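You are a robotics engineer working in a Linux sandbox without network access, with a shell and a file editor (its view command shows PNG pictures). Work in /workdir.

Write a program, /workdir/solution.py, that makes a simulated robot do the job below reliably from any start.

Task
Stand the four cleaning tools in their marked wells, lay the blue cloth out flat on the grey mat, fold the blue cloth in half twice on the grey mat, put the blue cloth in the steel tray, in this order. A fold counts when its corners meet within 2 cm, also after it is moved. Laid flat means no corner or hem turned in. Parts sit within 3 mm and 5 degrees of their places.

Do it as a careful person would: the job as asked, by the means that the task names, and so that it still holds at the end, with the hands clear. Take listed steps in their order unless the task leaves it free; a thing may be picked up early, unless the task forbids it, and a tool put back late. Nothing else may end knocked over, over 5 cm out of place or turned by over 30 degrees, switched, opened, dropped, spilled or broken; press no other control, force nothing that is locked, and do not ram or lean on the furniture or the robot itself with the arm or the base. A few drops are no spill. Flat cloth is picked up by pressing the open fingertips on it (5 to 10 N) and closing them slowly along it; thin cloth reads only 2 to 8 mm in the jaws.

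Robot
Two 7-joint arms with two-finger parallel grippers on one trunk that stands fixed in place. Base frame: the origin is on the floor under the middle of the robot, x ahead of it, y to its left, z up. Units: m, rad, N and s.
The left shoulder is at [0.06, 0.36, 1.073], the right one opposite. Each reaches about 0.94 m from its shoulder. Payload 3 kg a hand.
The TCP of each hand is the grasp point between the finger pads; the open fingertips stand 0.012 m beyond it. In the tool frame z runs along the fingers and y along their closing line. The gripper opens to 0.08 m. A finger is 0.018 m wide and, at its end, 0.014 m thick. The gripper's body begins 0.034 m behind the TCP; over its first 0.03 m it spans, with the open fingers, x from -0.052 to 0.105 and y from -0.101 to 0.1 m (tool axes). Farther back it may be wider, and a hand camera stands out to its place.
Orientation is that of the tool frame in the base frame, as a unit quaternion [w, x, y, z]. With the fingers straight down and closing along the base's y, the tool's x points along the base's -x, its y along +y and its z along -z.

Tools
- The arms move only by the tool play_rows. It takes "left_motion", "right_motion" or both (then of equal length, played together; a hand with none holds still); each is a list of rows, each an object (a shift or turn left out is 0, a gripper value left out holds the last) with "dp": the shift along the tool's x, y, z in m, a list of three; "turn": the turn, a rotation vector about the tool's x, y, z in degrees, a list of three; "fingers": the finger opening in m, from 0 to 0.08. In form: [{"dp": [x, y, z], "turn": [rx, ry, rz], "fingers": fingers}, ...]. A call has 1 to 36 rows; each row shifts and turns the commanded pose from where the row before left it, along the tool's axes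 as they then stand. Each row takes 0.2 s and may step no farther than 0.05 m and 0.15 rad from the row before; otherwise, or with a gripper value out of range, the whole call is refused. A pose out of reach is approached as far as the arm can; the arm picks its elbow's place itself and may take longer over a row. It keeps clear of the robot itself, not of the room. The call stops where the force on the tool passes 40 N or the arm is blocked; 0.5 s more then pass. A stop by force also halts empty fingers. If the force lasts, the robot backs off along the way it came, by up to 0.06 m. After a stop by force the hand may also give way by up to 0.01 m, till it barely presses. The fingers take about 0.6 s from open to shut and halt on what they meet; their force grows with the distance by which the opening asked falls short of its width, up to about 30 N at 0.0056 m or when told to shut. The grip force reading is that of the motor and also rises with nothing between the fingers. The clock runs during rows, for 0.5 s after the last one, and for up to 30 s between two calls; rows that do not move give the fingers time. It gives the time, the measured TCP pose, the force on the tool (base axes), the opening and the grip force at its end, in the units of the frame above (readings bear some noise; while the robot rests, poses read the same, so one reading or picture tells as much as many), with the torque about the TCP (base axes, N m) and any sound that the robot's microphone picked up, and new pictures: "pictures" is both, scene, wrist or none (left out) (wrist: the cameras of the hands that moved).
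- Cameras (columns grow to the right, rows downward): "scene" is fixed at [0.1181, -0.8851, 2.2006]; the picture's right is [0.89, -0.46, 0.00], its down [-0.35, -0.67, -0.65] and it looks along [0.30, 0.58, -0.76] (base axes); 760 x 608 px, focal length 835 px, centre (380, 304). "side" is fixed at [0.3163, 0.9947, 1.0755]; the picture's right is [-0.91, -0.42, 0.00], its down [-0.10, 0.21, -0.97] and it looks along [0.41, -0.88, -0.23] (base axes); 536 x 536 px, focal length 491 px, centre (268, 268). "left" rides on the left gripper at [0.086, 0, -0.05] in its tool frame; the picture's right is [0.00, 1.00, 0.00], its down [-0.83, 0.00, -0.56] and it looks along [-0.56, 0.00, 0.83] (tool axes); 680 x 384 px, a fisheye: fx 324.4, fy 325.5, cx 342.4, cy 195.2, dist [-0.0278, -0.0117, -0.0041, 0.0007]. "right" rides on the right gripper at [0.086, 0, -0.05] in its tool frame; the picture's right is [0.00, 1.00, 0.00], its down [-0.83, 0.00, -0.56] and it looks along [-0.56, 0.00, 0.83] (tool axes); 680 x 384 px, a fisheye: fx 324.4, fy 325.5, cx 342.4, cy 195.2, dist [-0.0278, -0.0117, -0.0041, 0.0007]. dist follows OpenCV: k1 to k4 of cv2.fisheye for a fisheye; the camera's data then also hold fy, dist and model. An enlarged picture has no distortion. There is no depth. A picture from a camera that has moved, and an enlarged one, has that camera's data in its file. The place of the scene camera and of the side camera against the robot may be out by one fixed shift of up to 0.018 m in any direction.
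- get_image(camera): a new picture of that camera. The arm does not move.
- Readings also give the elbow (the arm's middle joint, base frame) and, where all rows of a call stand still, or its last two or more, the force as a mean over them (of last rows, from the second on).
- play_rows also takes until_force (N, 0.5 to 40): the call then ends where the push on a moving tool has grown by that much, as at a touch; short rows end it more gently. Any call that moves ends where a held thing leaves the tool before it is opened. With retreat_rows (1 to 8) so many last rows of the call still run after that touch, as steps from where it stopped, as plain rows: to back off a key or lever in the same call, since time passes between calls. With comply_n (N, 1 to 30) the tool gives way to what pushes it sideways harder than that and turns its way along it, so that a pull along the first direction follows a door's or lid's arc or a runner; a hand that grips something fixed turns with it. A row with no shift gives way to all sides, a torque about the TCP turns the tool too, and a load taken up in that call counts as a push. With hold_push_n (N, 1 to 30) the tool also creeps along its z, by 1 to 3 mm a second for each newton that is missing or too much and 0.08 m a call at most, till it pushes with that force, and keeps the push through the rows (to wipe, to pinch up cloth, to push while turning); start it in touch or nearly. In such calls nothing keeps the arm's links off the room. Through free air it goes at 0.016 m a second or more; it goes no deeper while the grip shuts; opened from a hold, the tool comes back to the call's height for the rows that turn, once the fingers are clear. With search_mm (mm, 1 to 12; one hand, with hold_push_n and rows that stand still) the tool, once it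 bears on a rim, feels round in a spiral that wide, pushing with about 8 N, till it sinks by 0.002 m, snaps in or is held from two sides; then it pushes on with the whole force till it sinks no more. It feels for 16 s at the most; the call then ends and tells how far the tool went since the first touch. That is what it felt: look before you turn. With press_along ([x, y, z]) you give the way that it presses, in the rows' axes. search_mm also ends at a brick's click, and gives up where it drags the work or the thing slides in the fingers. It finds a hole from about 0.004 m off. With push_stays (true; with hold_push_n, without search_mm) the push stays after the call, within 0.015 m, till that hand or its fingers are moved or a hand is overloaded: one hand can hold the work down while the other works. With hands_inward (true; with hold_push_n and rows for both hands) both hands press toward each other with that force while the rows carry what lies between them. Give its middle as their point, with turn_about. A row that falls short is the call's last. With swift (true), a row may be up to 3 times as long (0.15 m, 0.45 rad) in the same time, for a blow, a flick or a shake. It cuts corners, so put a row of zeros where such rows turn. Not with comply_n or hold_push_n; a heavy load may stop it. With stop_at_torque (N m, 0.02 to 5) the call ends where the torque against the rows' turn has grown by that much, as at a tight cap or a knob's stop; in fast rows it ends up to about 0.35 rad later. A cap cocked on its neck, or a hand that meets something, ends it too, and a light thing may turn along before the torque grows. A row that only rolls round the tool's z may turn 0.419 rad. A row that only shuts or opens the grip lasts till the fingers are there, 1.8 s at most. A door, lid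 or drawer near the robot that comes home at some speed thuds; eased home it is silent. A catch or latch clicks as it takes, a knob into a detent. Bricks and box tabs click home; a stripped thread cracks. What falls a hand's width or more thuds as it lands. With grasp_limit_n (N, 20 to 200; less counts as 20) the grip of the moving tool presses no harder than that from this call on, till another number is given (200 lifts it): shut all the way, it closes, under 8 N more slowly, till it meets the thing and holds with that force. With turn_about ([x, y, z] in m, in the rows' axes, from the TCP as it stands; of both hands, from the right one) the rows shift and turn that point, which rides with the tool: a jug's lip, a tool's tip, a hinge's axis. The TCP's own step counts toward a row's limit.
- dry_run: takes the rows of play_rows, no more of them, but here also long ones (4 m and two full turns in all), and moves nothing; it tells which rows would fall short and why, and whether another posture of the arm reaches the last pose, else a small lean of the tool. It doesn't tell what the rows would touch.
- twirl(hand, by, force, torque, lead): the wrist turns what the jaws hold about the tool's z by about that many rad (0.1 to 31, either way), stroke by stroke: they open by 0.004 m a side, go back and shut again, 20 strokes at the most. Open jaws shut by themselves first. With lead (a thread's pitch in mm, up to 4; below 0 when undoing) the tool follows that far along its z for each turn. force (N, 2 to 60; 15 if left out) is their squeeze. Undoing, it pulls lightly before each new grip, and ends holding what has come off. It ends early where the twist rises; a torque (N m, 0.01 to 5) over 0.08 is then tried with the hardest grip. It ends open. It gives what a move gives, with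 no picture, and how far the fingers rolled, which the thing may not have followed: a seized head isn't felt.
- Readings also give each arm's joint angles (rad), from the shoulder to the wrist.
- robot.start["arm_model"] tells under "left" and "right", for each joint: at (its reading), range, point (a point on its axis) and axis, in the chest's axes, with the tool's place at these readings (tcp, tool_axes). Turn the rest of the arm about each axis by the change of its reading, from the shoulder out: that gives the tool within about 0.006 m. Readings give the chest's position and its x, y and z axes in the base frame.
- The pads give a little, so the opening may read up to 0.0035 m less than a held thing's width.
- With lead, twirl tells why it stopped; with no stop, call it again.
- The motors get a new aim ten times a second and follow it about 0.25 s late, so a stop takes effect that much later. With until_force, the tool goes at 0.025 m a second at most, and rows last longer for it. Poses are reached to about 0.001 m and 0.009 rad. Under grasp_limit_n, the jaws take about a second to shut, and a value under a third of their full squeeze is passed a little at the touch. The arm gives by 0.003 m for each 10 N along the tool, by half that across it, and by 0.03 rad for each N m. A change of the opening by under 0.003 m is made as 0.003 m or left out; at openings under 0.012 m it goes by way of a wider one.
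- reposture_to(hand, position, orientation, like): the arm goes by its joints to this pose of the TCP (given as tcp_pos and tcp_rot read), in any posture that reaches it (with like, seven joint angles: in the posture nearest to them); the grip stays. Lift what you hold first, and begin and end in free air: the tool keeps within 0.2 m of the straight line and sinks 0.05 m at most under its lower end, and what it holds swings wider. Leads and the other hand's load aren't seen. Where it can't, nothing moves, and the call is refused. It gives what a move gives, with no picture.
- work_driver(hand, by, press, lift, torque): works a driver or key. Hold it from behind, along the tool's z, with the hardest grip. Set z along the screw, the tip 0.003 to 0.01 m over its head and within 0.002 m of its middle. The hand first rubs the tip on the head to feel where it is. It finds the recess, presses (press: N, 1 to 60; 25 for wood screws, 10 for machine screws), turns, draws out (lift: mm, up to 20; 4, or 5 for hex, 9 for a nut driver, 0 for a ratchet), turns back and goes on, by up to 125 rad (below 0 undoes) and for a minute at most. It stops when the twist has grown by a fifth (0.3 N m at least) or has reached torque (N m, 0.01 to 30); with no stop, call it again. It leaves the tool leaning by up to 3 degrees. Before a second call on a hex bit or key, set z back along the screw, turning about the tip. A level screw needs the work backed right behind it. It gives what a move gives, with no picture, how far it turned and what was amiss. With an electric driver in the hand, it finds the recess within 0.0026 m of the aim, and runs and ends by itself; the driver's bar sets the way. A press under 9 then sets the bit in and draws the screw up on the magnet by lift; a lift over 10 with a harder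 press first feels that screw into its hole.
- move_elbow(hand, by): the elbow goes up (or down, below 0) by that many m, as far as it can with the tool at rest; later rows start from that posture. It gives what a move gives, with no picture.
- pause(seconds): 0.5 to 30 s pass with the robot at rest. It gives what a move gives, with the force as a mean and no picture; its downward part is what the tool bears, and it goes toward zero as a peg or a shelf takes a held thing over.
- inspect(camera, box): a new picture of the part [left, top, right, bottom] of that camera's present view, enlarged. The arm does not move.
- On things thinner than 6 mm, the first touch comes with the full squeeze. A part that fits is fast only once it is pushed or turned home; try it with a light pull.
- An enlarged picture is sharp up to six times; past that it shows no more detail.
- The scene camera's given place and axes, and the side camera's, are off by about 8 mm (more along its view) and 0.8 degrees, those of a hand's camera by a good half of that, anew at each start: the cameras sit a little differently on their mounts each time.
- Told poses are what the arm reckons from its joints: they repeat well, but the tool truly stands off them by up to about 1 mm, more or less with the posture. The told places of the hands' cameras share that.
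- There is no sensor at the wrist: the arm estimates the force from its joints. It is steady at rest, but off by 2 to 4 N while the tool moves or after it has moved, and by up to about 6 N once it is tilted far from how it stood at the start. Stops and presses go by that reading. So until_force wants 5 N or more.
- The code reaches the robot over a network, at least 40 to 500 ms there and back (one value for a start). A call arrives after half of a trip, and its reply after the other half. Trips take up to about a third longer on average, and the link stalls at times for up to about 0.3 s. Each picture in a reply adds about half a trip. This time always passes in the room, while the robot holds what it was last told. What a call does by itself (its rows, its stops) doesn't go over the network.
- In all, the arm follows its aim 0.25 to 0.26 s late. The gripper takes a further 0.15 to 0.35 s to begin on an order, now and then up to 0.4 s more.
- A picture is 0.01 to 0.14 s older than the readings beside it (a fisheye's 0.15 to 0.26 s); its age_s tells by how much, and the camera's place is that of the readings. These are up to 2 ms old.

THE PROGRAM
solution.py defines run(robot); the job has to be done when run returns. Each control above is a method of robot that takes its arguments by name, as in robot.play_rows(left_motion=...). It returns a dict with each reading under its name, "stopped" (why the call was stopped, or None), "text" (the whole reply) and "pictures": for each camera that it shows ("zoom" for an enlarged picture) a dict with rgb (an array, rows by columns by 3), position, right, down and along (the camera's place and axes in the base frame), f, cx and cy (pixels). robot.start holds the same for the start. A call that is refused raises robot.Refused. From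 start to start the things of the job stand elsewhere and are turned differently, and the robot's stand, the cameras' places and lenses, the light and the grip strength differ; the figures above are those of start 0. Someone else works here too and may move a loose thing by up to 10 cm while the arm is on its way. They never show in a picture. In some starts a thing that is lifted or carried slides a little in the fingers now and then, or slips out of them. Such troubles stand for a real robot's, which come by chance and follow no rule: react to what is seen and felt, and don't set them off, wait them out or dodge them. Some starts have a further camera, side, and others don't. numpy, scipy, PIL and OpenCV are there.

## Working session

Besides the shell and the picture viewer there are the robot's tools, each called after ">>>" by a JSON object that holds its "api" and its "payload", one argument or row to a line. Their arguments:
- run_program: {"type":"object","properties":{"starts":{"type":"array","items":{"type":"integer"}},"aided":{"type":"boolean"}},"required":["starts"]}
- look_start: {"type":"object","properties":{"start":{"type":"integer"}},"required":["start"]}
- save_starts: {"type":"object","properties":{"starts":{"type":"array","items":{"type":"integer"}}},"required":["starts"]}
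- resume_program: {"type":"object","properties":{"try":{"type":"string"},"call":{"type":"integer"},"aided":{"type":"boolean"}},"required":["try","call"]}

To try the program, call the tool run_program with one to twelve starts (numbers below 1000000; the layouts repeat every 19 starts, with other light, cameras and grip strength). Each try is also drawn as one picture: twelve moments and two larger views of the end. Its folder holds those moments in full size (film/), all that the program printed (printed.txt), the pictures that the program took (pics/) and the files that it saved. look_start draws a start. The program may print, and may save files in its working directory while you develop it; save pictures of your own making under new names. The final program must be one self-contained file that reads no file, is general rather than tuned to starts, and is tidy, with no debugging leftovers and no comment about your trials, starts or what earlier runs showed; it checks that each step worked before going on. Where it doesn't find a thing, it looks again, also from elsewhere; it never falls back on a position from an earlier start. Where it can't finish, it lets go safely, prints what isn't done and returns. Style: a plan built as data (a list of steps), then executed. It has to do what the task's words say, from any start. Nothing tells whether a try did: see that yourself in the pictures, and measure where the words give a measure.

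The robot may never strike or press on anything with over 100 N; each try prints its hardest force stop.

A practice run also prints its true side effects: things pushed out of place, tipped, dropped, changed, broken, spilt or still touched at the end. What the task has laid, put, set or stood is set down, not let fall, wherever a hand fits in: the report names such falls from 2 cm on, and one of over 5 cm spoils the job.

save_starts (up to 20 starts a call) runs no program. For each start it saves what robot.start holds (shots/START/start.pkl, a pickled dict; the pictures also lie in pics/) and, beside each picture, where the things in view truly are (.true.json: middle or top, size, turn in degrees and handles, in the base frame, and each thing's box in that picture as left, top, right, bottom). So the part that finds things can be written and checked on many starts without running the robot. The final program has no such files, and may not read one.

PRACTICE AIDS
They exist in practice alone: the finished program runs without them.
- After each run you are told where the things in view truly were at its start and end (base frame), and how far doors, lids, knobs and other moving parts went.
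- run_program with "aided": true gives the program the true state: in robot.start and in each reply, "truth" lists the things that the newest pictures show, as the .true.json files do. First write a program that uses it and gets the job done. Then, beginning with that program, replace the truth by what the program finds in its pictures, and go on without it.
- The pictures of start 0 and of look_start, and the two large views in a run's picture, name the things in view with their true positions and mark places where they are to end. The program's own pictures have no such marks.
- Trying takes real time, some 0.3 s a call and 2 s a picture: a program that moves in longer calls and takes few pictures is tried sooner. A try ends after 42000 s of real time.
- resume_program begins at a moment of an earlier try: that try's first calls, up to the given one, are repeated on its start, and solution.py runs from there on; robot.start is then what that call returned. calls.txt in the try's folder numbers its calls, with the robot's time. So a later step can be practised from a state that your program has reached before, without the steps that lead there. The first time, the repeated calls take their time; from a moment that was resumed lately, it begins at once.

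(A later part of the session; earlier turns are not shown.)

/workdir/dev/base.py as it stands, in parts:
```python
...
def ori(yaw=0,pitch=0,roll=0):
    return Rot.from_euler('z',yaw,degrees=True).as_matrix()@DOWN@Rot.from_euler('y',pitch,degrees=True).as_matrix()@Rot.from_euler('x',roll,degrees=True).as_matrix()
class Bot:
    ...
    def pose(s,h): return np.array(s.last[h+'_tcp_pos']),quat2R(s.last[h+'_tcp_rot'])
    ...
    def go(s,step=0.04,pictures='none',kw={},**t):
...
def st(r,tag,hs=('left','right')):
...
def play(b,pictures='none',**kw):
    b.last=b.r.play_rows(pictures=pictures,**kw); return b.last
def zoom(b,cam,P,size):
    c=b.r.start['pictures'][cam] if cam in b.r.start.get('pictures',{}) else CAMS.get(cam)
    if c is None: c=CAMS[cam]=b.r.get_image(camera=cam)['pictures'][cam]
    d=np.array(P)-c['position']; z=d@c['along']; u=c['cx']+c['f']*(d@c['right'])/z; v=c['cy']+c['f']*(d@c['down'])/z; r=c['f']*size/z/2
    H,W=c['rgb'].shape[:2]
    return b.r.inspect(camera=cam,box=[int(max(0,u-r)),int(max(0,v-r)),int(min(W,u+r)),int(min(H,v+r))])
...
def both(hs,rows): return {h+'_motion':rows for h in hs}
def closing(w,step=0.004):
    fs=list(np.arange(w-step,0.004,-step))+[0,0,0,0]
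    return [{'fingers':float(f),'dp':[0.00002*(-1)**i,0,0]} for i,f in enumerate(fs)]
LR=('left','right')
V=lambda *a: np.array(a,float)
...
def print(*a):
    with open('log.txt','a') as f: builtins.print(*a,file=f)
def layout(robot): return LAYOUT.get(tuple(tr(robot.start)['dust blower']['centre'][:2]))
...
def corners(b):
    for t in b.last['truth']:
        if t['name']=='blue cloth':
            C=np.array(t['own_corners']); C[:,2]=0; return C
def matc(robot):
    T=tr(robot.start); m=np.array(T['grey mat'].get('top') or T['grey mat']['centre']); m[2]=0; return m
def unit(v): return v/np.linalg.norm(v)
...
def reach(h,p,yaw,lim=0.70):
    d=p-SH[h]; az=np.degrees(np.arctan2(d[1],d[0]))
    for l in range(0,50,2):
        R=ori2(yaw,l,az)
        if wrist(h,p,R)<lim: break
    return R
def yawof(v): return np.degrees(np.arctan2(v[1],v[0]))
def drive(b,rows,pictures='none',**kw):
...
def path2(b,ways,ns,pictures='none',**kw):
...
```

>>> {"api": "run_program", "payload": {
  "starts": [0,3,5,1,4,7,6,9],
  "aided": true
}}

```text
start 0: the program ran to its end; ended at 23 s after 10 calls; force stops 0; side effects: none; picture: runs/006_start0/film.png
truly, at the start (base frame, m): dust blower middle [0.562, 0.526, 0.797], turned 94.0 degrees; dropper bottle middle [0.863, 0.533, 0.785], turned 16.0 degrees; swab tube middle [0.635, 0.5, 0.789], turned -106.0 degrees; lens brush middle [0.76, 0.489, 0.791], turned -67.0 degrees; blue cloth middle [0.635, -0.203, 0.746], its own corners [[0.568, -0.313, 0.741], [0.723, -0.351, 0.741], [0.626, -0.121, 0.749], [0.561, -0.05, 0.741]], 51% lying open; grey mat top [0.718, 0.165, 0.742], turned -90.0 degrees; steel tray top [0.863, -0.16, 0.744], turned -90.0 degrees
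truly, at the end (base frame, m): dust blower middle [0.562, 0.526, 0.797], turned 94.0 degrees; dropper bottle middle [0.863, 0.533, 0.785], turned 16.0 degrees; swab tube middle [0.635, 0.5, 0.789], turned -106.0 degrees; lens brush middle [0.76, 0.489, 0.791], turned -67.0 degrees; blue cloth middle [0.662, -0.198, 0.745], its own corners [[0.573, -0.318, 0.741], [0.722, -0.355, 0.741], [0.695, -0.113, 0.741], [0.555, -0.055, 0.741]], 67% lying open; grey mat top [0.718, 0.165, 0.742], turned -90.0 degrees; steel tray top [0.863, -0.16, 0.744], turned -90.0 degrees; steel tray middle [0.863, -0.16, 0.752], turned -90.0 degrees

start 3: the program ran to its end; ended at 26 s after 10 calls; force stops 0; side effects: ck cloth is still touched; picture: runs/006_start3/film.png
truly, at the start (base frame, m): dust blower middle [0.575, 0.518, 0.797], turned 129.0 degrees; dropper bottle middle [0.842, 0.517, 0.785], turned 152.0 degrees; swab tube middle [0.763, 0.512, 0.789], turned -84.0 degrees; lens brush middle [0.635, 0.493, 0.791], turned -96.0 degrees; blue cloth middle [0.601, -0.191, 0.746], its own corners [[0.514, -0.286, 0.741], [0.659, -0.353, 0.741], [0.609, -0.109, 0.749], [0.559, -0.026, 0.741]], 51% lying open; grey mat top [0.718, 0.165, 0.742], turned -90.0 degrees; steel tray top [0.863, -0.16, 0.744], turned -90.0 degrees; steel tray middle [0.863, -0.16, 0.752], turned -90.0 degrees
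truly, at the end (base frame, m): dust blower middle [0.575, 0.518, 0.797], turned 129.0 degrees; dropper bottle middle [0.842, 0.517, 0.785], turned 152.0 degrees; swab tube middle [0.763, 0.512, 0.789], turned -84.0 degrees; lens brush middle [0.635, 0.493, 0.791], turned -96.0 degrees; blue cloth middle [0.609, -0.059, 0.85], its own corners [[0.622, -0.012, 0.774], [0.664, -0.163, 0.741], [0.561, -0.036, 0.796], [0.592, -0.035, 1.02]], 20% lying open; grey mat top [0.718, 0.165, 0.742], turned -90.0 degrees; steel tray top [0.863, -0.16, 0.744], turned -90.0 degrees; steel tray middle [0.863, -0.16, 0.752], turned -90.0 degrees

start 5: the program ran to its end; ended at 21 s after 10 calls; force stops 1, the hardest at 40 N; side effects: ck cloth is still touched; picture: runs/006_start5/film.png
truly, at the start (base frame, m): dust blower middle [0.397, 0.436, 0.797], turned -87.0 degrees; dropper bottle middle [0.774, 0.473, 0.785], turned 68.0 degrees; swab tube middle [0.562, 0.49, 0.789], turned -58.0 degrees; lens brush middle [0.464, 0.42, 0.791], turned -97.0 degrees; blue cloth middle [0.434, -0.216, 0.746], its own corners [[0.363, -0.328, 0.741], [0.521, -0.365, 0.741], [0.426, -0.135, 0.749], [0.362, -0.062, 0.741]], 51% lying open; grey mat top [0.568, 0.115, 0.742], turned -90.0 degrees; steel tray top [0.713, -0.21, 0.744], turned -90.0 degrees; steel tray middle [0.713, -0.21, 0.752], turned -90.0 degrees
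truly, at the end (base frame, m): dust blower middle [0.397, 0.436, 0.797], turned -87.0 degrees; dropper bottle middle [0.774, 0.473, 0.785], turned 68.0 degrees; swab tube middle [0.562, 0.49, 0.789], turned -58.0 degrees; lens brush middle [0.464, 0.42, 0.791], turned -97.0 degrees; blue cloth middle [0.419, -0.086, 0.853], its own corners [[0.431, -0.042, 0.776], [0.489, -0.177, 0.741], [0.374, -0.078, 0.8], [0.4, -0.064, 1.023]], 19% lying open; grey mat top [0.568, 0.115, 0.742], turned -90.0 degrees; steel tray top [0.713, -0.21, 0.744], turned -90.0 degrees; steel tray middle [0.713, -0.21, 0.752], turned -90.0 degrees

start 1: the program ran to its end; ended at 22 s after 10 calls; force stops 0; side effects: none; picture: runs/006_start1/film.png
truly, at the start (base frame, m): dust blower middle [0.792, 0.562, 0.797], turned 124.0 degrees; dropper bottle middle [0.695, 0.59, 0.785], turned -121.0 degrees; swab tube middle [0.73, 0.542, 0.789], turned -91.0 degrees; lens brush middle [0.694, 0.522, 0.791], turned -84.0 degrees; blue cloth middle [0.565, -0.153, 0.746], its own corners [[0.492, -0.26, 0.741], [0.644, -0.306, 0.741], [0.561, -0.072, 0.749], [0.501, 0.004, 0.741]], 51% lying open; grey mat top [0.668, 0.215, 0.742], turned -90.0 degrees; steel tray top [0.813, -0.11, 0.744], turned -90.0 degrees; steel tray middle [0.813, -0.11, 0.752], turned -90.0 degrees
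truly, at the end (base frame, m): dust blower middle [0.792, 0.562, 0.797], turned 124.0 degrees; dropper bottle middle [0.695, 0.59, 0.785], turned -121.0 degrees; swab tube middle [0.73, 0.542, 0.789], turned -91.0 degrees; lens brush middle [0.694, 0.522, 0.791], turned -84.0 degrees; blue cloth middle [0.593, -0.15, 0.745], its own corners [[0.495, -0.263, 0.741], [0.642, -0.312, 0.741], [0.633, -0.07, 0.741], [0.501, 0.002, 0.741]], 67% lying open; grey mat top [0.668, 0.215, 0.742], turned -90.0 degrees; steel tray top [0.813, -0.11, 0.744], turned -90.0 degrees; steel tray middle [0.813, -0.11, 0.752], turned -90.0 degrees

start 4: the program ran to its end; ended at 20 s after 10 calls; force stops 0; side effects: none; picture: runs/006_start4/film.png
truly, at the start (base frame, m): dust blower middle [0.569, 0.405, 0.797], turned 84.0 degrees; dropper bottle middle [0.563, 0.329, 0.785], turned 33.0 degrees; swab tube middle [0.782, 0.365, 0.789], turned -86.0 degrees; lens brush middle [0.655, 0.413, 0.791], turned -71.0 degrees; blue cloth middle [0.621, -0.301, 0.746], its own corners [[0.561, -0.415, 0.741], [0.718, -0.443, 0.741], [0.607, -0.22, 0.749], [0.539, -0.152, 0.741]], 51% lying open; grey mat top [0.718, 0.065, 0.742], turned -90.0 degrees; steel tray top [0.863, -0.26, 0.744], turned -90.0 degrees; thumb nut middle [0.718, 0.598, 0.746], turned 90.0 degrees; thumb nut middle [0.788, 0.598, 0.746], turned 90.0 degrees
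truly, at the end (base frame, m): dust blower middle [0.569, 0.405, 0.797], turned 84.0 degrees; dropper bottle middle [0.563, 0.329, 0.785], turned 33.0 degrees; swab tube middle [0.782, 0.365, 0.789], turned -86.0 degrees; lens brush middle [0.655, 0.413, 0.791], turned -71.0 degrees; blue cloth middle [0.645, -0.294, 0.746], its own corners [[0.551, -0.418, 0.741], [0.713, -0.45, 0.741], [0.677, -0.209, 0.741], [0.538, -0.155, 0.741]], 67% lying open; grey mat top [0.718, 0.065, 0.742], turned -90.0 degrees; steel tray top [0.863, -0.26, 0.744], turned -90.0 degrees; steel tray middle [0.863, -0.26, 0.752], turned -90.0 degrees

start 7: the program ran to its end; ended at 22 s after 10 calls; force stops 0; side effects: ck cloth is still touched; picture: runs/006_start7/film.png
truly, at the start (base frame, m): dust blower middle [0.524, 0.376, 0.797], turned -86.0 degrees; dropper bottle middle [0.614, 0.437, 0.785], turned 36.0 degrees; swab tube middle [0.744, 0.397, 0.789], turned -72.0 degrees; lens brush middle [0.681, 0.405, 0.791], turned -58.0 degrees; blue cloth middle [0.537, -0.288, 0.746], its own corners [[0.483, -0.405, 0.741], [0.641, -0.425, 0.741], [0.52, -0.208, 0.749], [0.447, -0.144, 0.741]], 51% lying open; grey mat top [0.618, 0.065, 0.742], turned -90.0 degrees; steel tray top [0.763, -0.26, 0.744], turned -90.0 degrees; steel tray middle [0.763, -0.26, 0.752], turned -90.0 degrees
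truly, at the end (base frame, m): dust blower middle [0.524, 0.376, 0.797], turned -86.0 degrees; dropper bottle middle [0.614, 0.437, 0.785], turned 36.0 degrees; swab tube middle [0.744, 0.397, 0.789], turned -72.0 degrees; lens brush middle [0.681, 0.405, 0.791], turned -58.0 degrees; blue cloth middle [0.537, -0.35, 0.876], its own corners [[0.517, -0.392, 1.019], [0.53, -0.4, 0.807], [0.579, -0.388, 0.797], [0.5, -0.376, 0.816]], 11% lying open; grey mat top [0.618, 0.065, 0.742], turned -90.0 degrees; steel tray top [0.763, -0.26, 0.744], turned -90.0 degrees; steel tray middle [0.763, -0.26, 0.752], turned -90.0 degrees

start 6: the program ran to its end; ended at 28 s after 10 calls; force stops 0; side effects: ck cloth is still touched; picture: runs/006_start6/film.png
truly, at the start (base frame, m): dust blower middle [0.578, 0.46, 0.797], turned 70.0 degrees; dropper bottle middle [0.649, 0.495, 0.785], turned -121.0 degrees; swab tube middle [0.854, 0.47, 0.789], turned -86.0 degrees; lens brush middle [0.752, 0.453, 0.791], turned -117.0 degrees; blue cloth middle [0.628, -0.226, 0.746], its own corners [[0.56, -0.337, 0.741], [0.715, -0.374, 0.741], [0.619, -0.145, 0.749], [0.555, -0.073, 0.741]], 52% lying open; grey mat top [0.768, 0.115, 0.742], turned -90.0 degrees; steel tray top [0.913, -0.21, 0.744], turned -90.0 degrees; steel tray middle [0.913, -0.21, 0.752], turned -90.0 degrees
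truly, at the end (base frame, m): dust blower middle [0.578, 0.46, 0.797], turned 70.0 degrees; dropper bottle middle [0.649, 0.495, 0.785], turned -121.0 degrees; swab tube middle [0.854, 0.47, 0.789], turned -86.0 degrees; lens brush middle [0.752, 0.453, 0.791], turned -117.0 degrees; blue cloth middle [0.621, -0.293, 0.869], its own corners [[0.599, -0.332, 1.017], [0.591, -0.324, 0.792], [0.683, -0.329, 0.795], [0.583, -0.321, 0.815]], 11% lying open; grey mat top [0.768, 0.115, 0.742], turned -90.0 degrees; steel tray top [0.913, -0.21, 0.744], turned -90.0 degrees; steel tray middle [0.913, -0.21, 0.752], turned -90.0 degrees

start 9: the program ran to its end; ended at 23 s after 10 calls; force stops 0; side effects: ck cloth is still touched; picture: runs/006_start9/film.png
truly, at the start (base frame, m): dust blower middle [0.561, 0.563, 0.797], turned -99.0 degrees; dropper bottle middle [0.784, 0.497, 0.785], turned -113.0 degrees; swab tube middle [0.84, 0.432, 0.789], turned -56.0 degrees; lens brush middle [0.601, 0.491, 0.791], turned -64.0 degrees; blue cloth middle [0.548, -0.184, 0.746], its own corners [[0.459, -0.277, 0.741], [0.601, -0.348, 0.741], [0.558, -0.103, 0.749], [0.511, -0.019, 0.741]], 51% lying open; grey mat top [0.668, 0.165, 0.742], turned -90.0 degrees; steel tray top [0.813, -0.16, 0.744], turned -90.0 degrees; steel tray middle [0.813, -0.16, 0.752], turned -90.0 degrees; thumb nut middle [0.668, 0.698, 0.746], turned 90.0 degrees
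truly, at the end (base frame, m): dust blower middle [0.561, 0.563, 0.797], turned -99.0 degrees; dropper bottle middle [0.784, 0.497, 0.785], turned -113.0 degrees; swab tube middle [0.84, 0.432, 0.789], turned -56.0 degrees; lens brush middle [0.601, 0.491, 0.791], turned -64.0 degrees; blue cloth middle [0.525, -0.249, 0.869], its own corners [[0.493, -0.284, 1.02], [0.518, -0.275, 0.793], [0.574, -0.295, 0.794], [0.458, -0.26, 0.817]], 11% lying open; grey mat top [0.668, 0.165, 0.742], turned -90.0 degrees; steel tray top [0.813, -0.16, 0.744], turned -90.0 degrees; steel tray middle [0.813, -0.16, 0.752], turned -90.0 degrees
```

```bash
cd /workdir; for R in runs/006*; do echo $R; grep -A1 -E "^var|close|FLAT|FOLD|STOP" $R/log.txt | grep -v '^--' | sed 's/ F\[[^]]*\]//g; s/ p\[[^]]*\]//g' | grep -v "above\|'stopped" | cut -c1-130; done
```

```text
runs/006_start0
var step iron A
[95s t=19.9] close: r o0.0 g23.3 l o0.0 g23.3
     cloth [[0.579, -0.313, 0.74], [0.722, -0.355, 0.741], [0.695, -0.113, 0.741], [0.562, -0.052, 0.74]] 0.64 0.77
runs/006_start1
var limit free A
[84s t=18.9] close: r o0.0 g15.5 l o0.0 g15.6
     cloth [[0.502, -0.261, 0.74], [0.643, -0.312, 0.741], [0.633, -0.07, 0.741], [0.506, 0.001, 0.74]] 0.66 0.77
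runs/006_start3
var limit iron E
[123s t=22.6] close: r o0.0 g10.5 l o0.0017 g39.9
     cloth [[0.522, -0.287, 0.74], [0.654, -0.356, 0.741], [0.68, -0.113, 0.741], [0.568, -0.031, 0.74]] 0.66 0.771
runs/006_start4
var pure free E
[91s t=16.8] close: r o0.0 g13.5 l o0.0 g15.4
     cloth [[0.567, -0.413, 0.74], [0.714, -0.45, 0.741], [0.677, -0.209, 0.741], [0.545, -0.155, 0.74]] 0.65 0.772
runs/006_start5
var pure iron C
[98s t=18.1]   stop: l o0.0017 g20.7 r o0.0 g13.3 STOP stopped in row 4 (right hand): the force on the tool passed its limit at 40
[98s t=18.1] close: r o0.0 g13.3 l o0.0017 g20.7 STOP stopped in row 4 (right hand): the force on the tool passed its limit at 40 
runs/006_start6
var limit iron B
[141s t=23.7] close: r o0.0017 g16.1 l o0.0 g11.7
     cloth [[0.57, -0.336, 0.74], [0.713, -0.379, 0.741], [0.69, -0.136, 0.741], [0.554, -0.075, 0.74]] 0.65 0.772
runs/006_start7
var step free C
[93s t=18.8] close: r o0.0018 g34.5 l o0.0 g26.4
     cloth [[0.495, -0.404, 0.74], [0.632, -0.43, 0.741], [0.589, -0.19, 0.741], [0.45, -0.146, 0.74]] 0.64 0.771
runs/006_start9
var pure iron B
[99s t=19.5] close: r o0.0014 g22.1 l o0.0 g16.5
     cloth [[0.468, -0.278, 0.74], [0.596, -0.352, 0.741], [0.628, -0.108, 0.741], [0.508, -0.022, 0.74]] 0.65 0.769
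```

```bash
cd /workdir; sed 's/ p\[[^,]*, [^,]*,/ z/g' runs/006_start{0,5}/log.txt | grep -A1 -E "press|close|near" | cut -c1-200; F=""; for s in 0 1 7; do F="$F $(ls runs/006_start$s/pics/*right.png | tail -2) $(ls runs/006_start$s/pics/*left.png | tail -2)"; done; cat > dev/crop.py <<'E'
import sys,cv2,numpy as np
out,cols=sys.argv[1],int(sys.argv[2]); ims=[]
for f in sys.argv[3:]:
    im=cv2.imread(f)[200:384,220:460]; im=cv2.resize(im,None,fx=1.9,fy=1.9,interpolation=cv2.INTER_CUBIC); im=(255*(im/255.)**0.7).astype(np.uint8)
    cv2.putText(im,'/'.join(f.split('/')[-3:]).replace('pics/','').replace('.png',''),(3,14),0,0.45,(0,255,255),1); ims.append(im)
while len(ims)%cols: ims.append(ims[0]*0)
cv2.imwrite(out,np.vstack([np.hstack(ims[k:k+cols]) for k in range(0,len(ims),cols)]))
E
python3 dev/crop.py dev/o.jpg 4 $F
```

```text
[11s t=5.0] near: l z 0.9992] F[0.2, -0.6, 1.0] o0.0261 g0.0 r z 0.7605] F[0.2, 1.1, 0.8] o0.0 g21.4
     cloth [[0.568, -0.313, 0.741], [0.723, -0.351, 0.741], [0.627, -0.12, 0.748], [0.561, -0.05, 0.741]] 0.51 0.763
[20s t=6.5] press: l z 0.9992] F[0.1, -0.7, 1.2] o0.0261 g0.0 r z 0.7553] F[0.4, 0.2, 2.4] o0.0 g21.3
     cloth [[0.568, -0.313, 0.741], [0.722, -0.351, 0.741], [0.627, -0.12, 0.743], [0.561, -0.05, 0.741]] 0.51 0.764
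--
[55s t=14.9] near: r z 0.7598] F[0.8, 1.3, 1.0] o0.0261 g0.1 l z 0.7583] F[0.7, -0.2, 0.3] o0.0261 g0.1
     cloth [[0.569, -0.313, 0.741], [0.721, -0.354, 0.741], [0.695, -0.114, 0.741], [0.558, -0.052, 0.741]] 0.66 0.773
[67s t=16.4] press: r z 0.7536] F[-0.3, 1.4, 7.0] o0.0261 g0.2 l z 0.7536] F[-2.0, 0.0, 7.0] o0.0261 g0.1
     cloth [[0.569, -0.313, 0.74], [0.721, -0.354, 0.741], [0.695, -0.114, 0.741], [0.559, -0.052, 0.74]] 0.66 0.772
[95s t=19.9] close: r z 0.7536] F[-1.1, -0.6, 8.6] o0.0 g23.3 l z 0.7536] F[-1.0, -2.0, 6.0] o0.0 g23.3
     cloth [[0.579, -0.313, 0.74], [0.722, -0.355, 0.741], [0.695, -0.113, 0.741], [0.562, -0.052, 0.74]] 0.64 0.77
--
[12s t=4.7] near: l z 1.0001] F[-0.3, 0.6, 1.1] o0.0264 g0.1 r z 0.7598] F[1.1, -0.8, 1.6] o0.0 g15.6
     cloth [[0.363, -0.328, 0.741], [0.521, -0.365, 0.741], [0.427, -0.134, 0.747], [0.362, -0.062, 0.741]] 0.5 0.763
[21s t=6.2] press: l z 1.0001] F[0.1, 0.7, 0.7] o0.0264 g0.0 r z 0.7566] F[0.8, 0.1, 1.9] o0.0 g16.8
     cloth [[0.363, -0.328, 0.741], [0.521, -0.365, 0.741], [0.426, -0.134, 0.744], [0.362, -0.062, 0.741]] 0.5 0.763
--
[53s t=12.6] near: r z 0.759] F[0.1, 0.0, 1.6] o0.0261 g0.1 l z 0.76] F[0.2, 0.0, -0.4] o0.0264 g0.1
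     cloth [[0.364, -0.327, 0.741], [0.516, -0.371, 0.741], [0.495, -0.129, 0.741], [0.361, -0.063, 0.741]] 0.65 0.773
[64s t=14.1] press: r z 0.7547] F[0.9, 0.4, 2.5] o0.0261 g0.0 l z 0.7532] F[0.7, 0.7, 2.2] o0.0264 g0.0
     cloth [[0.364, -0.327, 0.741], [0.516, -0.371, 0.741], [0.495, -0.129, 0.741], [0.361, -0.063, 0.74]] 0.65 0.773
--
[98s t=18.1] close: r z 0.7539] F[0.8, -1.4, 16.2] o0.0 g13.3 l z 0.7537] F[0.5, 1.1, 1.1] o0.0017 g20.7 STOP stopped in row 4 (right hand): the force on the tool passed its limit at 40 N (the reading
     ['stops so far: 1, the hardest at 40 N', 'stopped in row 4 (right hand): the force on the tool passed its limit at 40 N (the readings are from after the stop); the commanded pose is now the measu
```

View /workdir/dev/o.jpg

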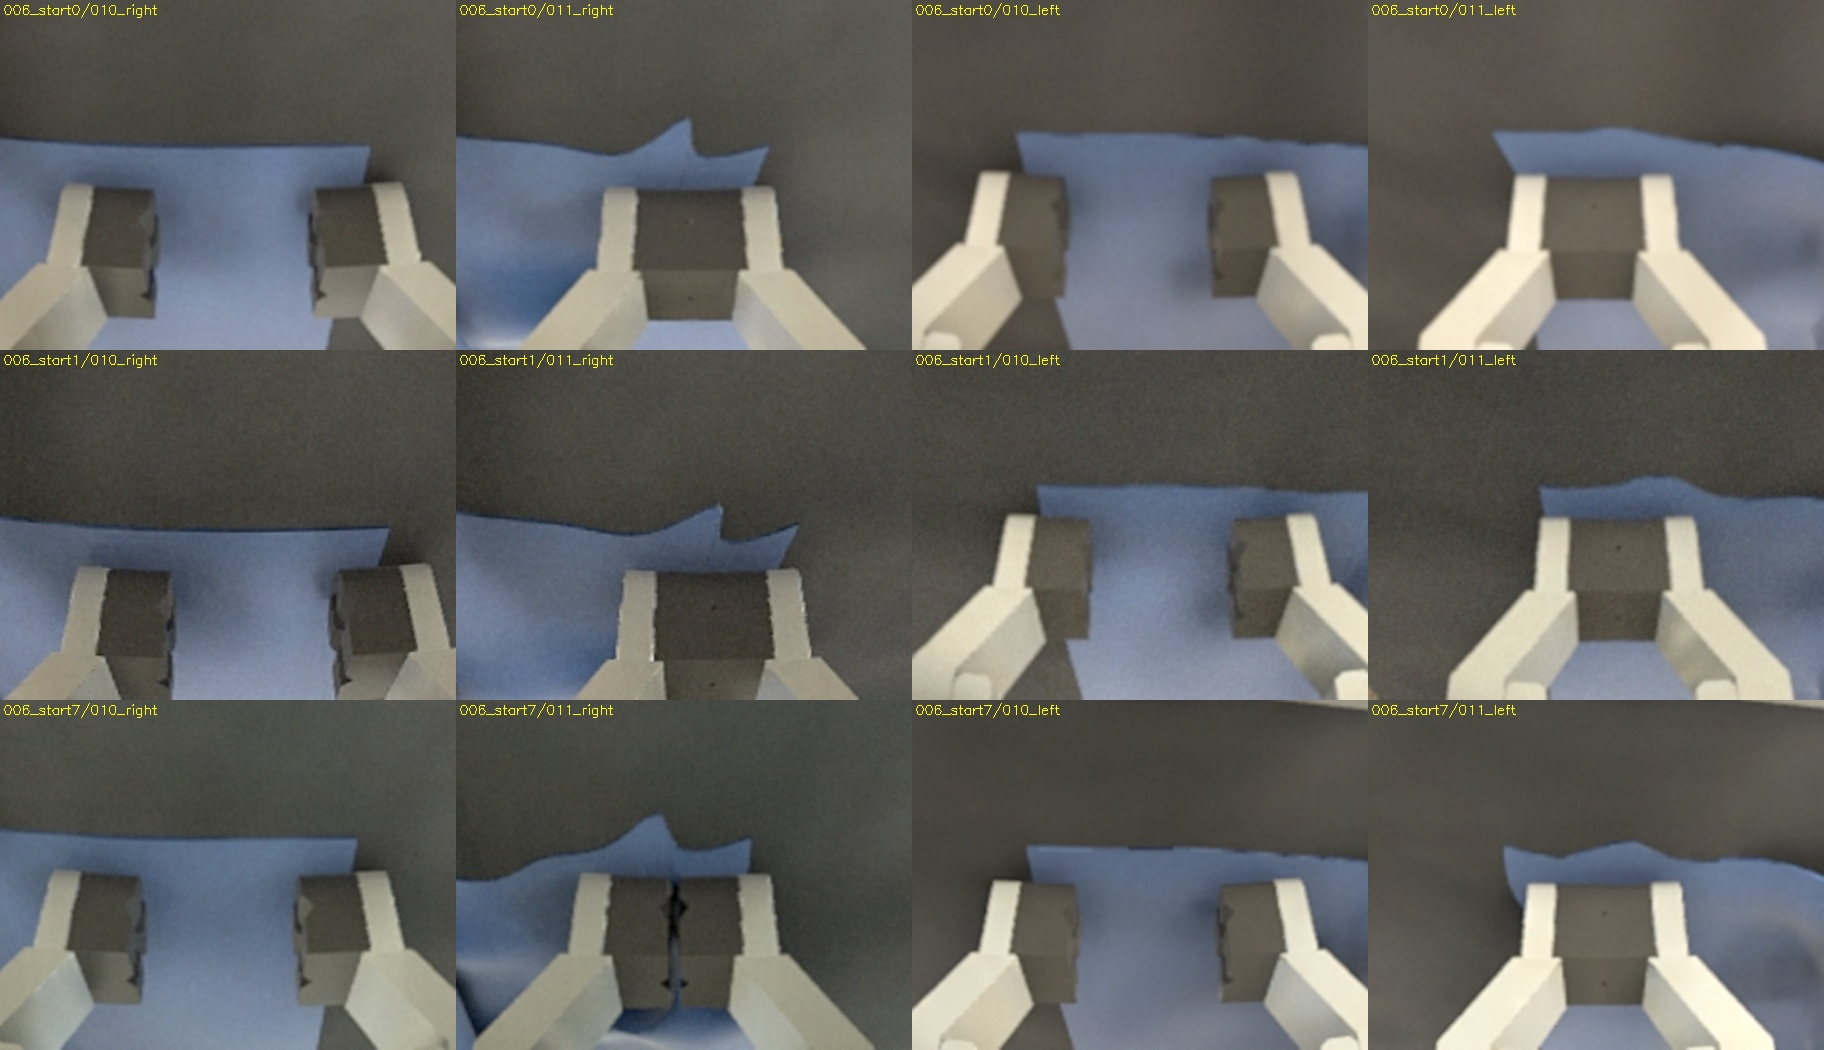

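```bash
cd /workdir; cat >> dev/base.py <<'E'
def pinch2(b,site,w,tail,push,pics='wrist',tries=3,step=0.004):
    """site(h)-> hem point, inward n, R"""
    todo=list(site(None)); G={}
    for t in range(tries):
        for h in todo:
            p,n,R=site(h); G[h]=(p+(tail+w/2)*n,R)
        b.go(**{h:(G[h][0]+0.775*Z,G[h][1],w) for h in todo})
        b.go(**{h:(G[h][0]+0.757*Z,G[h][1],w) for h in todo},step=0.01)
        for k in range(3):
            play(b,**both(todo,[{}]*4),hold_push_n=push)
            if min(b.last[h+'_force'][2] for h in todo)>push-2: break
        st(b.last,'press',todo)
        st(drive(b,{h:closing(w,step) for h in todo},pics,hold_push_n=push),'close',todo)
        print('PINCH',t,w,tail,push,{h:b.last[h+'_opening'] for h in todo})
        todo=[h for h in todo if b.last[h+'_opening']<0.0008]
        if not todo: return G
        b.go(**{h:(G[h][0]+0.775*Z,G[h][1],w) for h in todo},step=0.01)
E
cat dev/base.py > solution.py; cat >> solution.py <<'E'
def run(robot):
    b=Bot(robot); w,tail,push,rel,stp={0:(.04,.008,8,'iron',.004),1:(.04,.008,12,'free',.004),2:(.04,.008,5,'iron',.004),3:(.04,-.003,8,'iron',.004),4:(.05,-.003,8,'free',.004),5:(.05,-.012,8,'iron',.004),6:(.035,.013,10,'free',.004),7:(.04,-.003,12,'free',.004),8:(.04,.008,8,'iron',.008),9:(.045,.003,8,'free',.003)}[layout(robot)]; print('var',w,tail,push,rel,stp)
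    C=corners(b); m=matc(robot)
    e=unit(C[3]-C[0]); n=np.array([e[1],-e[0],0]); yaw=yawof(e)-90
    Rr=ori(yaw+90); Rl=ori(yaw-90)
    q,d=C[2]+0.02*n,0.07*n
    st(b.go(right=(q+0.9*Z,Rr,0.0),left=(V(m[0]-0.2,m[1],1.0),Rl,w)),'above')
    st(b.go(right=(q+0.758*Z,Rr)),'near')
    st(play(b,right_motion=[{}]*4,hold_push_n=5),'press')
    st(drive(b,{'right':[{'dp':(Rr.T@d/7).tolist()}]*7},hold_push_n=5),'slide')
    st(b.go(right=(q+d+0.81*Z,Rr,w),step=0.02),'up')
    def site(h):
        if h is None: return LR
        C=corners(b); e=unit(C[3]-C[0]); n=np.array([e[1],-e[0],0]); s=1 if h=='left' else -1
        return C[3 if s>0 else 0]-s*0.014*e,n,ori(yawof(e)-90-90*s)
    st(b.go(**{h:(site(h)[0]+0.82*Z,site(h)[2]) for h in LR}),'above')
    G=pinch2(b,site,w,tail,push,step=stp)
    if not G: return
    pr,pl=G['right'][0],G['left'][0]
    d=np.linalg.norm(pr-pl)/2; y=m[1]-0.025
    st(path2(b,{'right':[(pr+0.8*Z,Rr),(pr+0.03*n+1.04*Z,Rr)],'left':[(pl+0.8*Z,Rl),(pl+0.03*n+1.04*Z,Rl)]},[3,9]),'up')
    if min(b.last[h+'_opening'] for h in LR)<0.0005: return
    Rr=ori(90);Rl=ori(-90); used=w+tail
    x=m[0]+0.115; x1=m[0]-0.165+used; z0=0.754+0.265-used
    W={'right':[],'left':[]}
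    for (xx,zz) in [(m[0]-0.1,1.04),(x,z0+0.035),(x,z0),(x-0.08,z0-0.07),(x-0.16,z0-0.145),(x1+0.025,0.782),(x1,0.759)]:
        for h,s in(('right',-1),('left',1)):
            p=V(xx,y+s*d,zz); W[h].append((p,reach(h,p,-90*s)))
    st(path2(b,{h:W[h][:2] for h in LR},[9,8]),'over')
    st(path2(b,{h:W[h][2:] for h in LR},[1,4,4,4,3],'wrist'),'laid')
    Rs={'right':Rr,'left':Rl}
    if rel=='iron':
        st(play(b,**both(LR,[{}]*4),hold_push_n=5),'press'); k=int(w/0.005)
        st(drive(b,{h:[{'dp':(Rs[h].T@V(-0.003,0,0)).tolist(),'fingers':0.005*(i+1)} for i in range(k)]+[{}] for h in LR},'wrist',hold_push_n=5),'iron')
    else:
        st(drive(b,{h:[{'dp':(Rs[h].T@V(-0.012,0,0)).tolist(),'fingers':0.05}]*2+[{}] for h in LR},'wrist'),'open')
    st(path2(b,{h:[(b.pose(h)[0]+0.03*Z,None),(b.pose(h)[0]+0.15*Z,None)] for h in LR},[2,3],'wrist'),'FLAT')
    zoom(b,'side',m+0.76*Z,0.45)
    G=pinch2(b,site,w,tail,push,step=stp)
    if not G: return
    n=site('left')[1]; e=V(-n[1],n[0],0)
    st(path2(b,{h:[(G[h][0]+0.79*Z+0.005*n,None),(G[h][0]+0.85*Z-0.03*n,None)] for h in LR},[3,5]),'lifted')
    zoom(b,'side',m+0.8*Z,0.45)
    C=corners(b); T={'right':C[1]+0.014*e,'left':C[2]-0.014*e}; 
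    W={}
    for h in LR:
        t=T[h]-(used-0.005)*n
        W[h]=[(t-0.10*n+0.855*Z,G[h][1]),(t-0.04*n+0.815*Z,G[h][1]),(t+0.764*Z,G[h][1])]
    st(path2(b,W,[4,4,5],'wrist'),'across')
    zoom(b,'side',m+0.78*Z,0.4)
    st(drive(b,{h:[{'fingers':0.05}] for h in LR},'wrist'),'open')
    st(path2(b,{h:[(b.pose(h)[0]+0.03*Z,None),(b.pose(h)[0]+0.17*Z-0.05*n,None)] for h in LR},[2,4],'wrist'),'FOLD')
    zoom(b,'side',m+0.76*Z,0.4)
E
```

```text
(no output)
```

>>> {"api": "run_program", "payload": {
  "starts": [0,1,2,3,4,5,6,7,8,9],
  "aided": true
}}

```text
start 0: the program ran to its end; ended at 66 s after 33 calls; force stops 0; side effects: none; picture: runs/007_start0/film.png
truly, at the start (base frame, m): dust blower middle [0.562, 0.526, 0.797], turned 94.0 degrees; dropper bottle middle [0.863, 0.533, 0.785], turned 16.0 degrees; swab tube middle [0.635, 0.5, 0.789], turned -106.0 degrees; lens brush middle [0.76, 0.489, 0.791], turned -67.0 degrees; blue cloth middle [0.635, -0.203, 0.746], its own corners [[0.568, -0.313, 0.741], [0.723, -0.351, 0.741], [0.626, -0.121, 0.749], [0.561, -0.05, 0.741]], 51% lying open; grey mat top [0.718, 0.165, 0.742], turned -90.0 degrees; steel tray top [0.863, -0.16, 0.744], turned -90.0 degrees
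truly, at the end (base frame, m): dust blower middle [0.562, 0.526, 0.797], turned 94.0 degrees; dropper bottle middle [0.863, 0.533, 0.785], turned 16.0 degrees; swab tube middle [0.635, 0.5, 0.789], turned -106.0 degrees; lens brush middle [0.76, 0.489, 0.791], turned -67.0 degrees; blue cloth middle [0.675, 0.087, 0.746], its own corners [[0.64, -0.025, 0.75], [0.728, -0.058, 0.741], [0.712, 0.212, 0.743], [0.691, 0.245, 0.747]], 40% lying open; grey mat top [0.718, 0.165, 0.742], turned -90.0 degrees; steel tray top [0.863, -0.16, 0.744], turned -90.0 degrees; steel tray middle [0.863, -0.16, 0.752], turned -90.0 degrees; leaflet middle [1.055, 0.297, 0.873], turned -89.0 degrees

start 1: the program ran to its end; ended at 66 s after 28 calls; force stops 0; side effects: none; picture: runs/007_start1/film.png
truly, at the start (base frame, m): dust blower middle [0.792, 0.562, 0.797], turned 124.0 degrees; dropper bottle middle [0.695, 0.59, 0.785], turned -121.0 degrees; swab tube middle [0.73, 0.542, 0.789], turned -91.0 degrees; lens brush middle [0.694, 0.522, 0.791], turned -84.0 degrees; blue cloth middle [0.565, -0.153, 0.746], its own corners [[0.492, -0.26, 0.741], [0.644, -0.306, 0.741], [0.561, -0.072, 0.749], [0.501, 0.004, 0.741]], 51% lying open; grey mat top [0.668, 0.215, 0.742], turned -90.0 degrees; steel tray top [0.813, -0.11, 0.744], turned -90.0 degrees; steel tray middle [0.813, -0.11, 0.752], turned -90.0 degrees
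truly, at the end (base frame, m): dust blower middle [0.792, 0.562, 0.797], turned 124.0 degrees; dropper bottle middle [0.695, 0.59, 0.785], turned -121.0 degrees; swab tube middle [0.73, 0.542, 0.789], turned -91.0 degrees; lens brush middle [0.694, 0.522, 0.791], turned -84.0 degrees; blue cloth middle [0.636, 0.186, 0.745], its own corners [[0.646, 0.045, 0.746], [0.702, 0.048, 0.743], [0.708, 0.32, 0.743], [0.648, 0.318, 0.753]], 50% lying open; grey mat top [0.668, 0.215, 0.742], turned -90.0 degrees; steel tray top [0.813, -0.11, 0.744], turned -90.0 degrees; steel tray middle [0.813, -0.11, 0.752], turned -90.0 degrees; leaflet middle [0.982, 0.278, 0.873], turned -82.0 degrees

start 2: the program ran to its end; ended at 89 s after 34 calls; force stops 0; side effects: none; picture: runs/007_start2/film.png
truly, at the start (base frame, m): dust blower middle [0.591, 0.404, 0.797], turned 59.0 degrees; dropper bottle middle [0.826, 0.402, 0.785], turned -64.0 degrees; swab tube middle [0.75, 0.365, 0.789], turned -91.0 degrees; lens brush middle [0.688, 0.413, 0.791], turned -91.0 degrees; blue cloth middle [0.591, -0.299, 0.746], its own corners [[0.503, -0.394, 0.741], [0.647, -0.462, 0.741], [0.598, -0.218, 0.75], [0.55, -0.134, 0.741]], 50% lying open; grey mat top [0.718, 0.065, 0.742], turned -90.0 degrees; steel tray top [0.863, -0.26, 0.744], turned -90.0 degrees
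truly, at the end (base frame, m): dust blower middle [0.591, 0.404, 0.797], turned 59.0 degrees; dropper bottle middle [0.826, 0.402, 0.785], turned -64.0 degrees; swab tube middle [0.75, 0.365, 0.789], turned -91.0 degrees; lens brush middle [0.688, 0.413, 0.791], turned -91.0 degrees; blue cloth middle [0.674, -0.007, 0.745], its own corners [[0.637, -0.115, 0.749], [0.727, -0.153, 0.741], [0.71, 0.118, 0.743], [0.695, 0.151, 0.746]], 41% lying open; grey mat top [0.718, 0.065, 0.742], turned -90.0 degrees; steel tray top [0.863, -0.26, 0.744], turned -90.0 degrees; steel tray middle [0.863, -0.26, 0.752], turned -90.0 degrees; leaflet middle [1.011, 0.232, 0.873], turned -88.0 degrees

start 3: the program ran to its end; ended at 61 s after 29 calls; force stops 0; side effects: none; picture: runs/007_start3/film.png
truly, at the start (base frame, m): dust blower middle [0.575, 0.518, 0.797], turned 129.0 degrees; dropper bottle middle [0.842, 0.517, 0.785], turned 152.0 degrees; swab tube middle [0.763, 0.512, 0.789], turned -84.0 degrees; lens brush middle [0.635, 0.493, 0.791], turned -96.0 degrees; blue cloth middle [0.601, -0.191, 0.746], its own corners [[0.514, -0.286, 0.741], [0.659, -0.353, 0.741], [0.609, -0.109, 0.749], [0.559, -0.026, 0.741]], 51% lying open; grey mat top [0.718, 0.165, 0.742], turned -90.0 degrees; steel tray top [0.863, -0.16, 0.744], turned -90.0 degrees; steel tray middle [0.863, -0.16, 0.752], turned -90.0 degrees
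truly, at the end (base frame, m): dust blower middle [0.575, 0.518, 0.797], turned 129.0 degrees; dropper bottle middle [0.842, 0.517, 0.785], turned 152.0 degrees; swab tube middle [0.763, 0.512, 0.789], turned -84.0 degrees; lens brush middle [0.635, 0.493, 0.791], turned -96.0 degrees; blue cloth middle [0.679, 0.14, 0.745], its own corners [[0.732, -0.002, 0.758], [0.731, -0.002, 0.743], [0.748, 0.27, 0.743], [0.736, 0.269, 0.757]], 49% lying open; grey mat top [0.718, 0.165, 0.742], turned -90.0 degrees; steel tray top [0.863, -0.16, 0.744], turned -90.0 degrees; steel tray middle [0.863, -0.16, 0.752], turned -90.0 degrees; leaflet middle [1.028, 0.242, 0.873], turned -82.0 degrees

start 4: the program ran to its end; ended at 63 s after 27 calls; force stops 0; side effects: none; picture: runs/007_start4/film.png
truly, at the start (base frame, m): dust blower middle [0.569, 0.405, 0.797], turned 84.0 degrees; dropper bottle middle [0.563, 0.329, 0.785], turned 33.0 degrees; swab tube middle [0.782, 0.365, 0.789], turned -86.0 degrees; lens brush middle [0.655, 0.413, 0.791], turned -71.0 degrees; blue cloth middle [0.621, -0.301, 0.746], its own corners [[0.561, -0.415, 0.741], [0.718, -0.443, 0.741], [0.607, -0.22, 0.749], [0.539, -0.152, 0.741]], 51% lying open; grey mat top [0.718, 0.065, 0.742], turned -90.0 degrees; steel tray top [0.863, -0.26, 0.744], turned -90.0 degrees; thumb nut middle [0.718, 0.598, 0.746], turned 90.0 degrees; thumb nut middle [0.788, 0.598, 0.746], turned 90.0 degrees
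truly, at the end (base frame, m): dust blower middle [0.569, 0.405, 0.797], turned 84.0 degrees; dropper bottle middle [0.563, 0.329, 0.785], turned 33.0 degrees; swab tube middle [0.782, 0.365, 0.789], turned -86.0 degrees; lens brush middle [0.655, 0.413, 0.791], turned -71.0 degrees; blue cloth middle [0.664, 0.014, 0.746], its own corners [[0.675, -0.114, 0.744], [0.731, -0.121, 0.741], [0.71, 0.151, 0.743], [0.692, 0.156, 0.761]], 46% lying open; grey mat top [0.718, 0.065, 0.742], turned -90.0 degrees; steel tray top [0.863, -0.26, 0.744], turned -90.0 degrees; steel tray middle [0.863, -0.26, 0.752], turned -90.0 degrees; leaflet middle [1.024, 0.209, 0.873], turned -90.0 degrees

start 5: the program ran to its end; ended at 67 s after 29 calls; force stops 0; side effects: none; picture: runs/007_start5/film.png
truly, at the start (base frame, m): dust blower middle [0.397, 0.436, 0.797], turned -87.0 degrees; dropper bottle middle [0.774, 0.473, 0.785], turned 68.0 degrees; swab tube middle [0.562, 0.49, 0.789], turned -58.0 degrees; lens brush middle [0.464, 0.42, 0.791], turned -97.0 degrees; blue cloth middle [0.434, -0.216, 0.746], its own corners [[0.363, -0.328, 0.741], [0.521, -0.365, 0.741], [0.426, -0.135, 0.749], [0.362, -0.062, 0.741]], 51% lying open; grey mat top [0.568, 0.115, 0.742], turned -90.0 degrees; steel tray top [0.713, -0.21, 0.744], turned -90.0 degrees; steel tray middle [0.713, -0.21, 0.752], turned -90.0 degrees
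truly, at the end (base frame, m): dust blower middle [0.397, 0.436, 0.797], turned -87.0 degrees; dropper bottle middle [0.774, 0.473, 0.785], turned 68.0 degrees; swab tube middle [0.562, 0.49, 0.789], turned -58.0 degrees; lens brush middle [0.464, 0.42, 0.791], turned -97.0 degrees; blue cloth middle [0.531, 0.107, 0.744], its own corners [[0.595, -0.037, 0.753], [0.594, -0.03, 0.743], [0.597, 0.24, 0.743], [0.582, 0.239, 0.758]], 50% lying open; grey mat top [0.568, 0.115, 0.742], turned -90.0 degrees; steel tray top [0.713, -0.21, 0.744], turned -90.0 degrees; steel tray middle [0.713, -0.21, 0.752], turned -90.0 degrees; leaflet middle [0.918, 0.24, 0.873], turned -92.0 degrees

start 6: the program ran to its end; ended at 66 s after 27 calls; force stops 0; side effects: none; picture: runs/007_start6/film.png
truly, at the start (base frame, m): dust blower middle [0.578, 0.46, 0.797], turned 70.0 degrees; dropper bottle middle [0.649, 0.495, 0.785], turned -121.0 degrees; swab tube middle [0.854, 0.47, 0.789], turned -86.0 degrees; lens brush middle [0.752, 0.453, 0.791], turned -117.0 degrees; blue cloth middle [0.628, -0.226, 0.746], its own corners [[0.56, -0.337, 0.741], [0.715, -0.374, 0.741], [0.619, -0.145, 0.749], [0.555, -0.073, 0.741]], 52% lying open; grey mat top [0.768, 0.115, 0.742], turned -90.0 degrees; steel tray top [0.913, -0.21, 0.744], turned -90.0 degrees; steel tray middle [0.913, -0.21, 0.752], turned -90.0 degrees
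truly, at the end (base frame, m): dust blower middle [0.578, 0.46, 0.797], turned 70.0 degrees; dropper bottle middle [0.649, 0.495, 0.785], turned -121.0 degrees; swab tube middle [0.854, 0.47, 0.789], turned -86.0 degrees; lens brush middle [0.752, 0.453, 0.791], turned -117.0 degrees; blue cloth middle [0.727, 0.088, 0.746], its own corners [[0.729, -0.05, 0.743], [0.798, -0.049, 0.743], [0.79, 0.225, 0.743], [0.738, 0.223, 0.75]], 49% lying open; grey mat top [0.768, 0.115, 0.742], turned -90.0 degrees; steel tray top [0.913, -0.21, 0.744], turned -90.0 degrees; steel tray middle [0.913, -0.21, 0.752], turned -90.0 degrees; leaflet middle [1.075, 0.167, 0.873], turned -90.0 degrees

start 7: the program ran to its end; ended at 58 s after 27 calls; force stops 0; side effects: none; picture: runs/007_start7/film.png
truly, at the start (base frame, m): dust blower middle [0.524, 0.376, 0.797], turned -86.0 degrees; dropper bottle middle [0.614, 0.437, 0.785], turned 36.0 degrees; swab tube middle [0.744, 0.397, 0.789], turned -72.0 degrees; lens brush middle [0.681, 0.405, 0.791], turned -58.0 degrees; blue cloth middle [0.537, -0.288, 0.746], its own corners [[0.483, -0.405, 0.741], [0.641, -0.425, 0.741], [0.52, -0.208, 0.749], [0.447, -0.144, 0.741]], 51% lying open; grey mat top [0.618, 0.065, 0.742], turned -90.0 degrees; steel tray top [0.763, -0.26, 0.744], turned -90.0 degrees; steel tray middle [0.763, -0.26, 0.752], turned -90.0 degrees
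truly, at the end (base frame, m): dust blower middle [0.524, 0.376, 0.797], turned -86.0 degrees; dropper bottle middle [0.614, 0.437, 0.785], turned 36.0 degrees; swab tube middle [0.744, 0.397, 0.789], turned -72.0 degrees; lens brush middle [0.681, 0.405, 0.791], turned -58.0 degrees; blue cloth middle [0.572, 0.046, 0.745], its own corners [[0.627, -0.097, 0.761], [0.621, -0.097, 0.743], [0.64, 0.177, 0.743], [0.633, 0.176, 0.757]], 50% lying open; grey mat top [0.618, 0.065, 0.742], turned -90.0 degrees; steel tray top [0.763, -0.26, 0.744], turned -90.0 degrees; steel tray middle [0.763, -0.26, 0.752], turned -90.0 degrees; leaflet middle [0.941, 0.214, 0.873], turned -82.0 degrees

start 8: the program ran to its end; ended at 64 s after 28 calls; force stops 0; side effects: none; picture: runs/007_start8/film.png
truly, at the start (base frame, m): dust blower middle [0.487, 0.431, 0.797], turned 128.0 degrees; dropper bottle middle [0.734, 0.407, 0.785], turned 43.0 degrees; swab tube middle [0.601, 0.435, 0.789], turned -103.0 degrees; lens brush middle [0.631, 0.381, 0.791], turned -92.0 degrees; blue cloth middle [0.497, -0.282, 0.746], its own corners [[0.449, -0.404, 0.741], [0.609, -0.413, 0.741], [0.475, -0.204, 0.749], [0.398, -0.144, 0.741]], 51% lying open; grey mat top [0.618, 0.065, 0.742], turned -90.0 degrees; steel tray top [0.763, -0.26, 0.744], turned -90.0 degrees; thumb nut middle [0.618, 0.598, 0.746], turned 90.0 degrees; steel tray middle [0.763, -0.26, 0.752], turned -90.0 degrees; thumb nut middle [0.688, 0.598, 0.746], turned 90.0 degrees; thumb nut middle [0.758, 0.598, 0.746], turned 90.0 degrees
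truly, at the end (base frame, m): dust blower middle [0.487, 0.431, 0.797], turned 128.0 degrees; dropper bottle middle [0.734, 0.407, 0.785], turned 43.0 degrees; swab tube middle [0.601, 0.435, 0.789], turned -103.0 degrees; lens brush middle [0.631, 0.381, 0.791], turned -92.0 degrees; blue cloth middle [0.569, 0.039, 0.745], its own corners [[0.583, -0.1, 0.745], [0.638, -0.098, 0.743], [0.637, 0.176, 0.743], [0.584, 0.173, 0.753]], 50% lying open; grey mat top [0.618, 0.065, 0.742], turned -90.0 degrees; steel tray top [0.763, -0.26, 0.744], turned -90.0 degrees; steel tray middle [0.763, -0.26, 0.752], turned -90.0 degrees; leaflet middle [0.959, 0.195, 0.873], turned -91.0 degrees

start 9: the program ran to its end; ended at 66 s after 27 calls; force stops 0; side effects: none; picture: runs/007_start9/film.png
truly, at the start (base frame, m): dust blower middle [0.561, 0.563, 0.797], turned -99.0 degrees; dropper bottle middle [0.784, 0.497, 0.785], turned -113.0 degrees; swab tube middle [0.84, 0.432, 0.789], turned -56.0 degrees; lens brush middle [0.601, 0.491, 0.791], turned -64.0 degrees; blue cloth middle [0.548, -0.184, 0.746], its own corners [[0.459, -0.277, 0.741], [0.601, -0.348, 0.741], [0.558, -0.103, 0.749], [0.511, -0.019, 0.741]], 51% lying open; grey mat top [0.668, 0.165, 0.742], turned -90.0 degrees; steel tray top [0.813, -0.16, 0.744], turned -90.0 degrees; steel tray middle [0.813, -0.16, 0.752], turned -90.0 degrees; thumb nut middle [0.668, 0.698, 0.746], turned 90.0 degrees
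truly, at the end (base frame, m): dust blower middle [0.561, 0.563, 0.797], turned -99.0 degrees; dropper bottle middle [0.784, 0.497, 0.785], turned -113.0 degrees; swab tube middle [0.84, 0.432, 0.789], turned -56.0 degrees; lens brush middle [0.601, 0.491, 0.791], turned -64.0 degrees; blue cloth middle [0.616, 0.15, 0.745], its own corners [[0.641, 0.008, 0.744], [0.68, 0.012, 0.743], [0.676, 0.286, 0.743], [0.632, 0.284, 0.75]], 48% lying open; grey mat top [0.668, 0.165, 0.742], turned -90.0 degrees; steel tray top [0.813, -0.16, 0.744], turned -90.0 degrees; steel tray middle [0.813, -0.16, 0.752], turned -90.0 degrees; leaflet middle [1.007, 0.308, 0.873], turned -94.0 degrees
```

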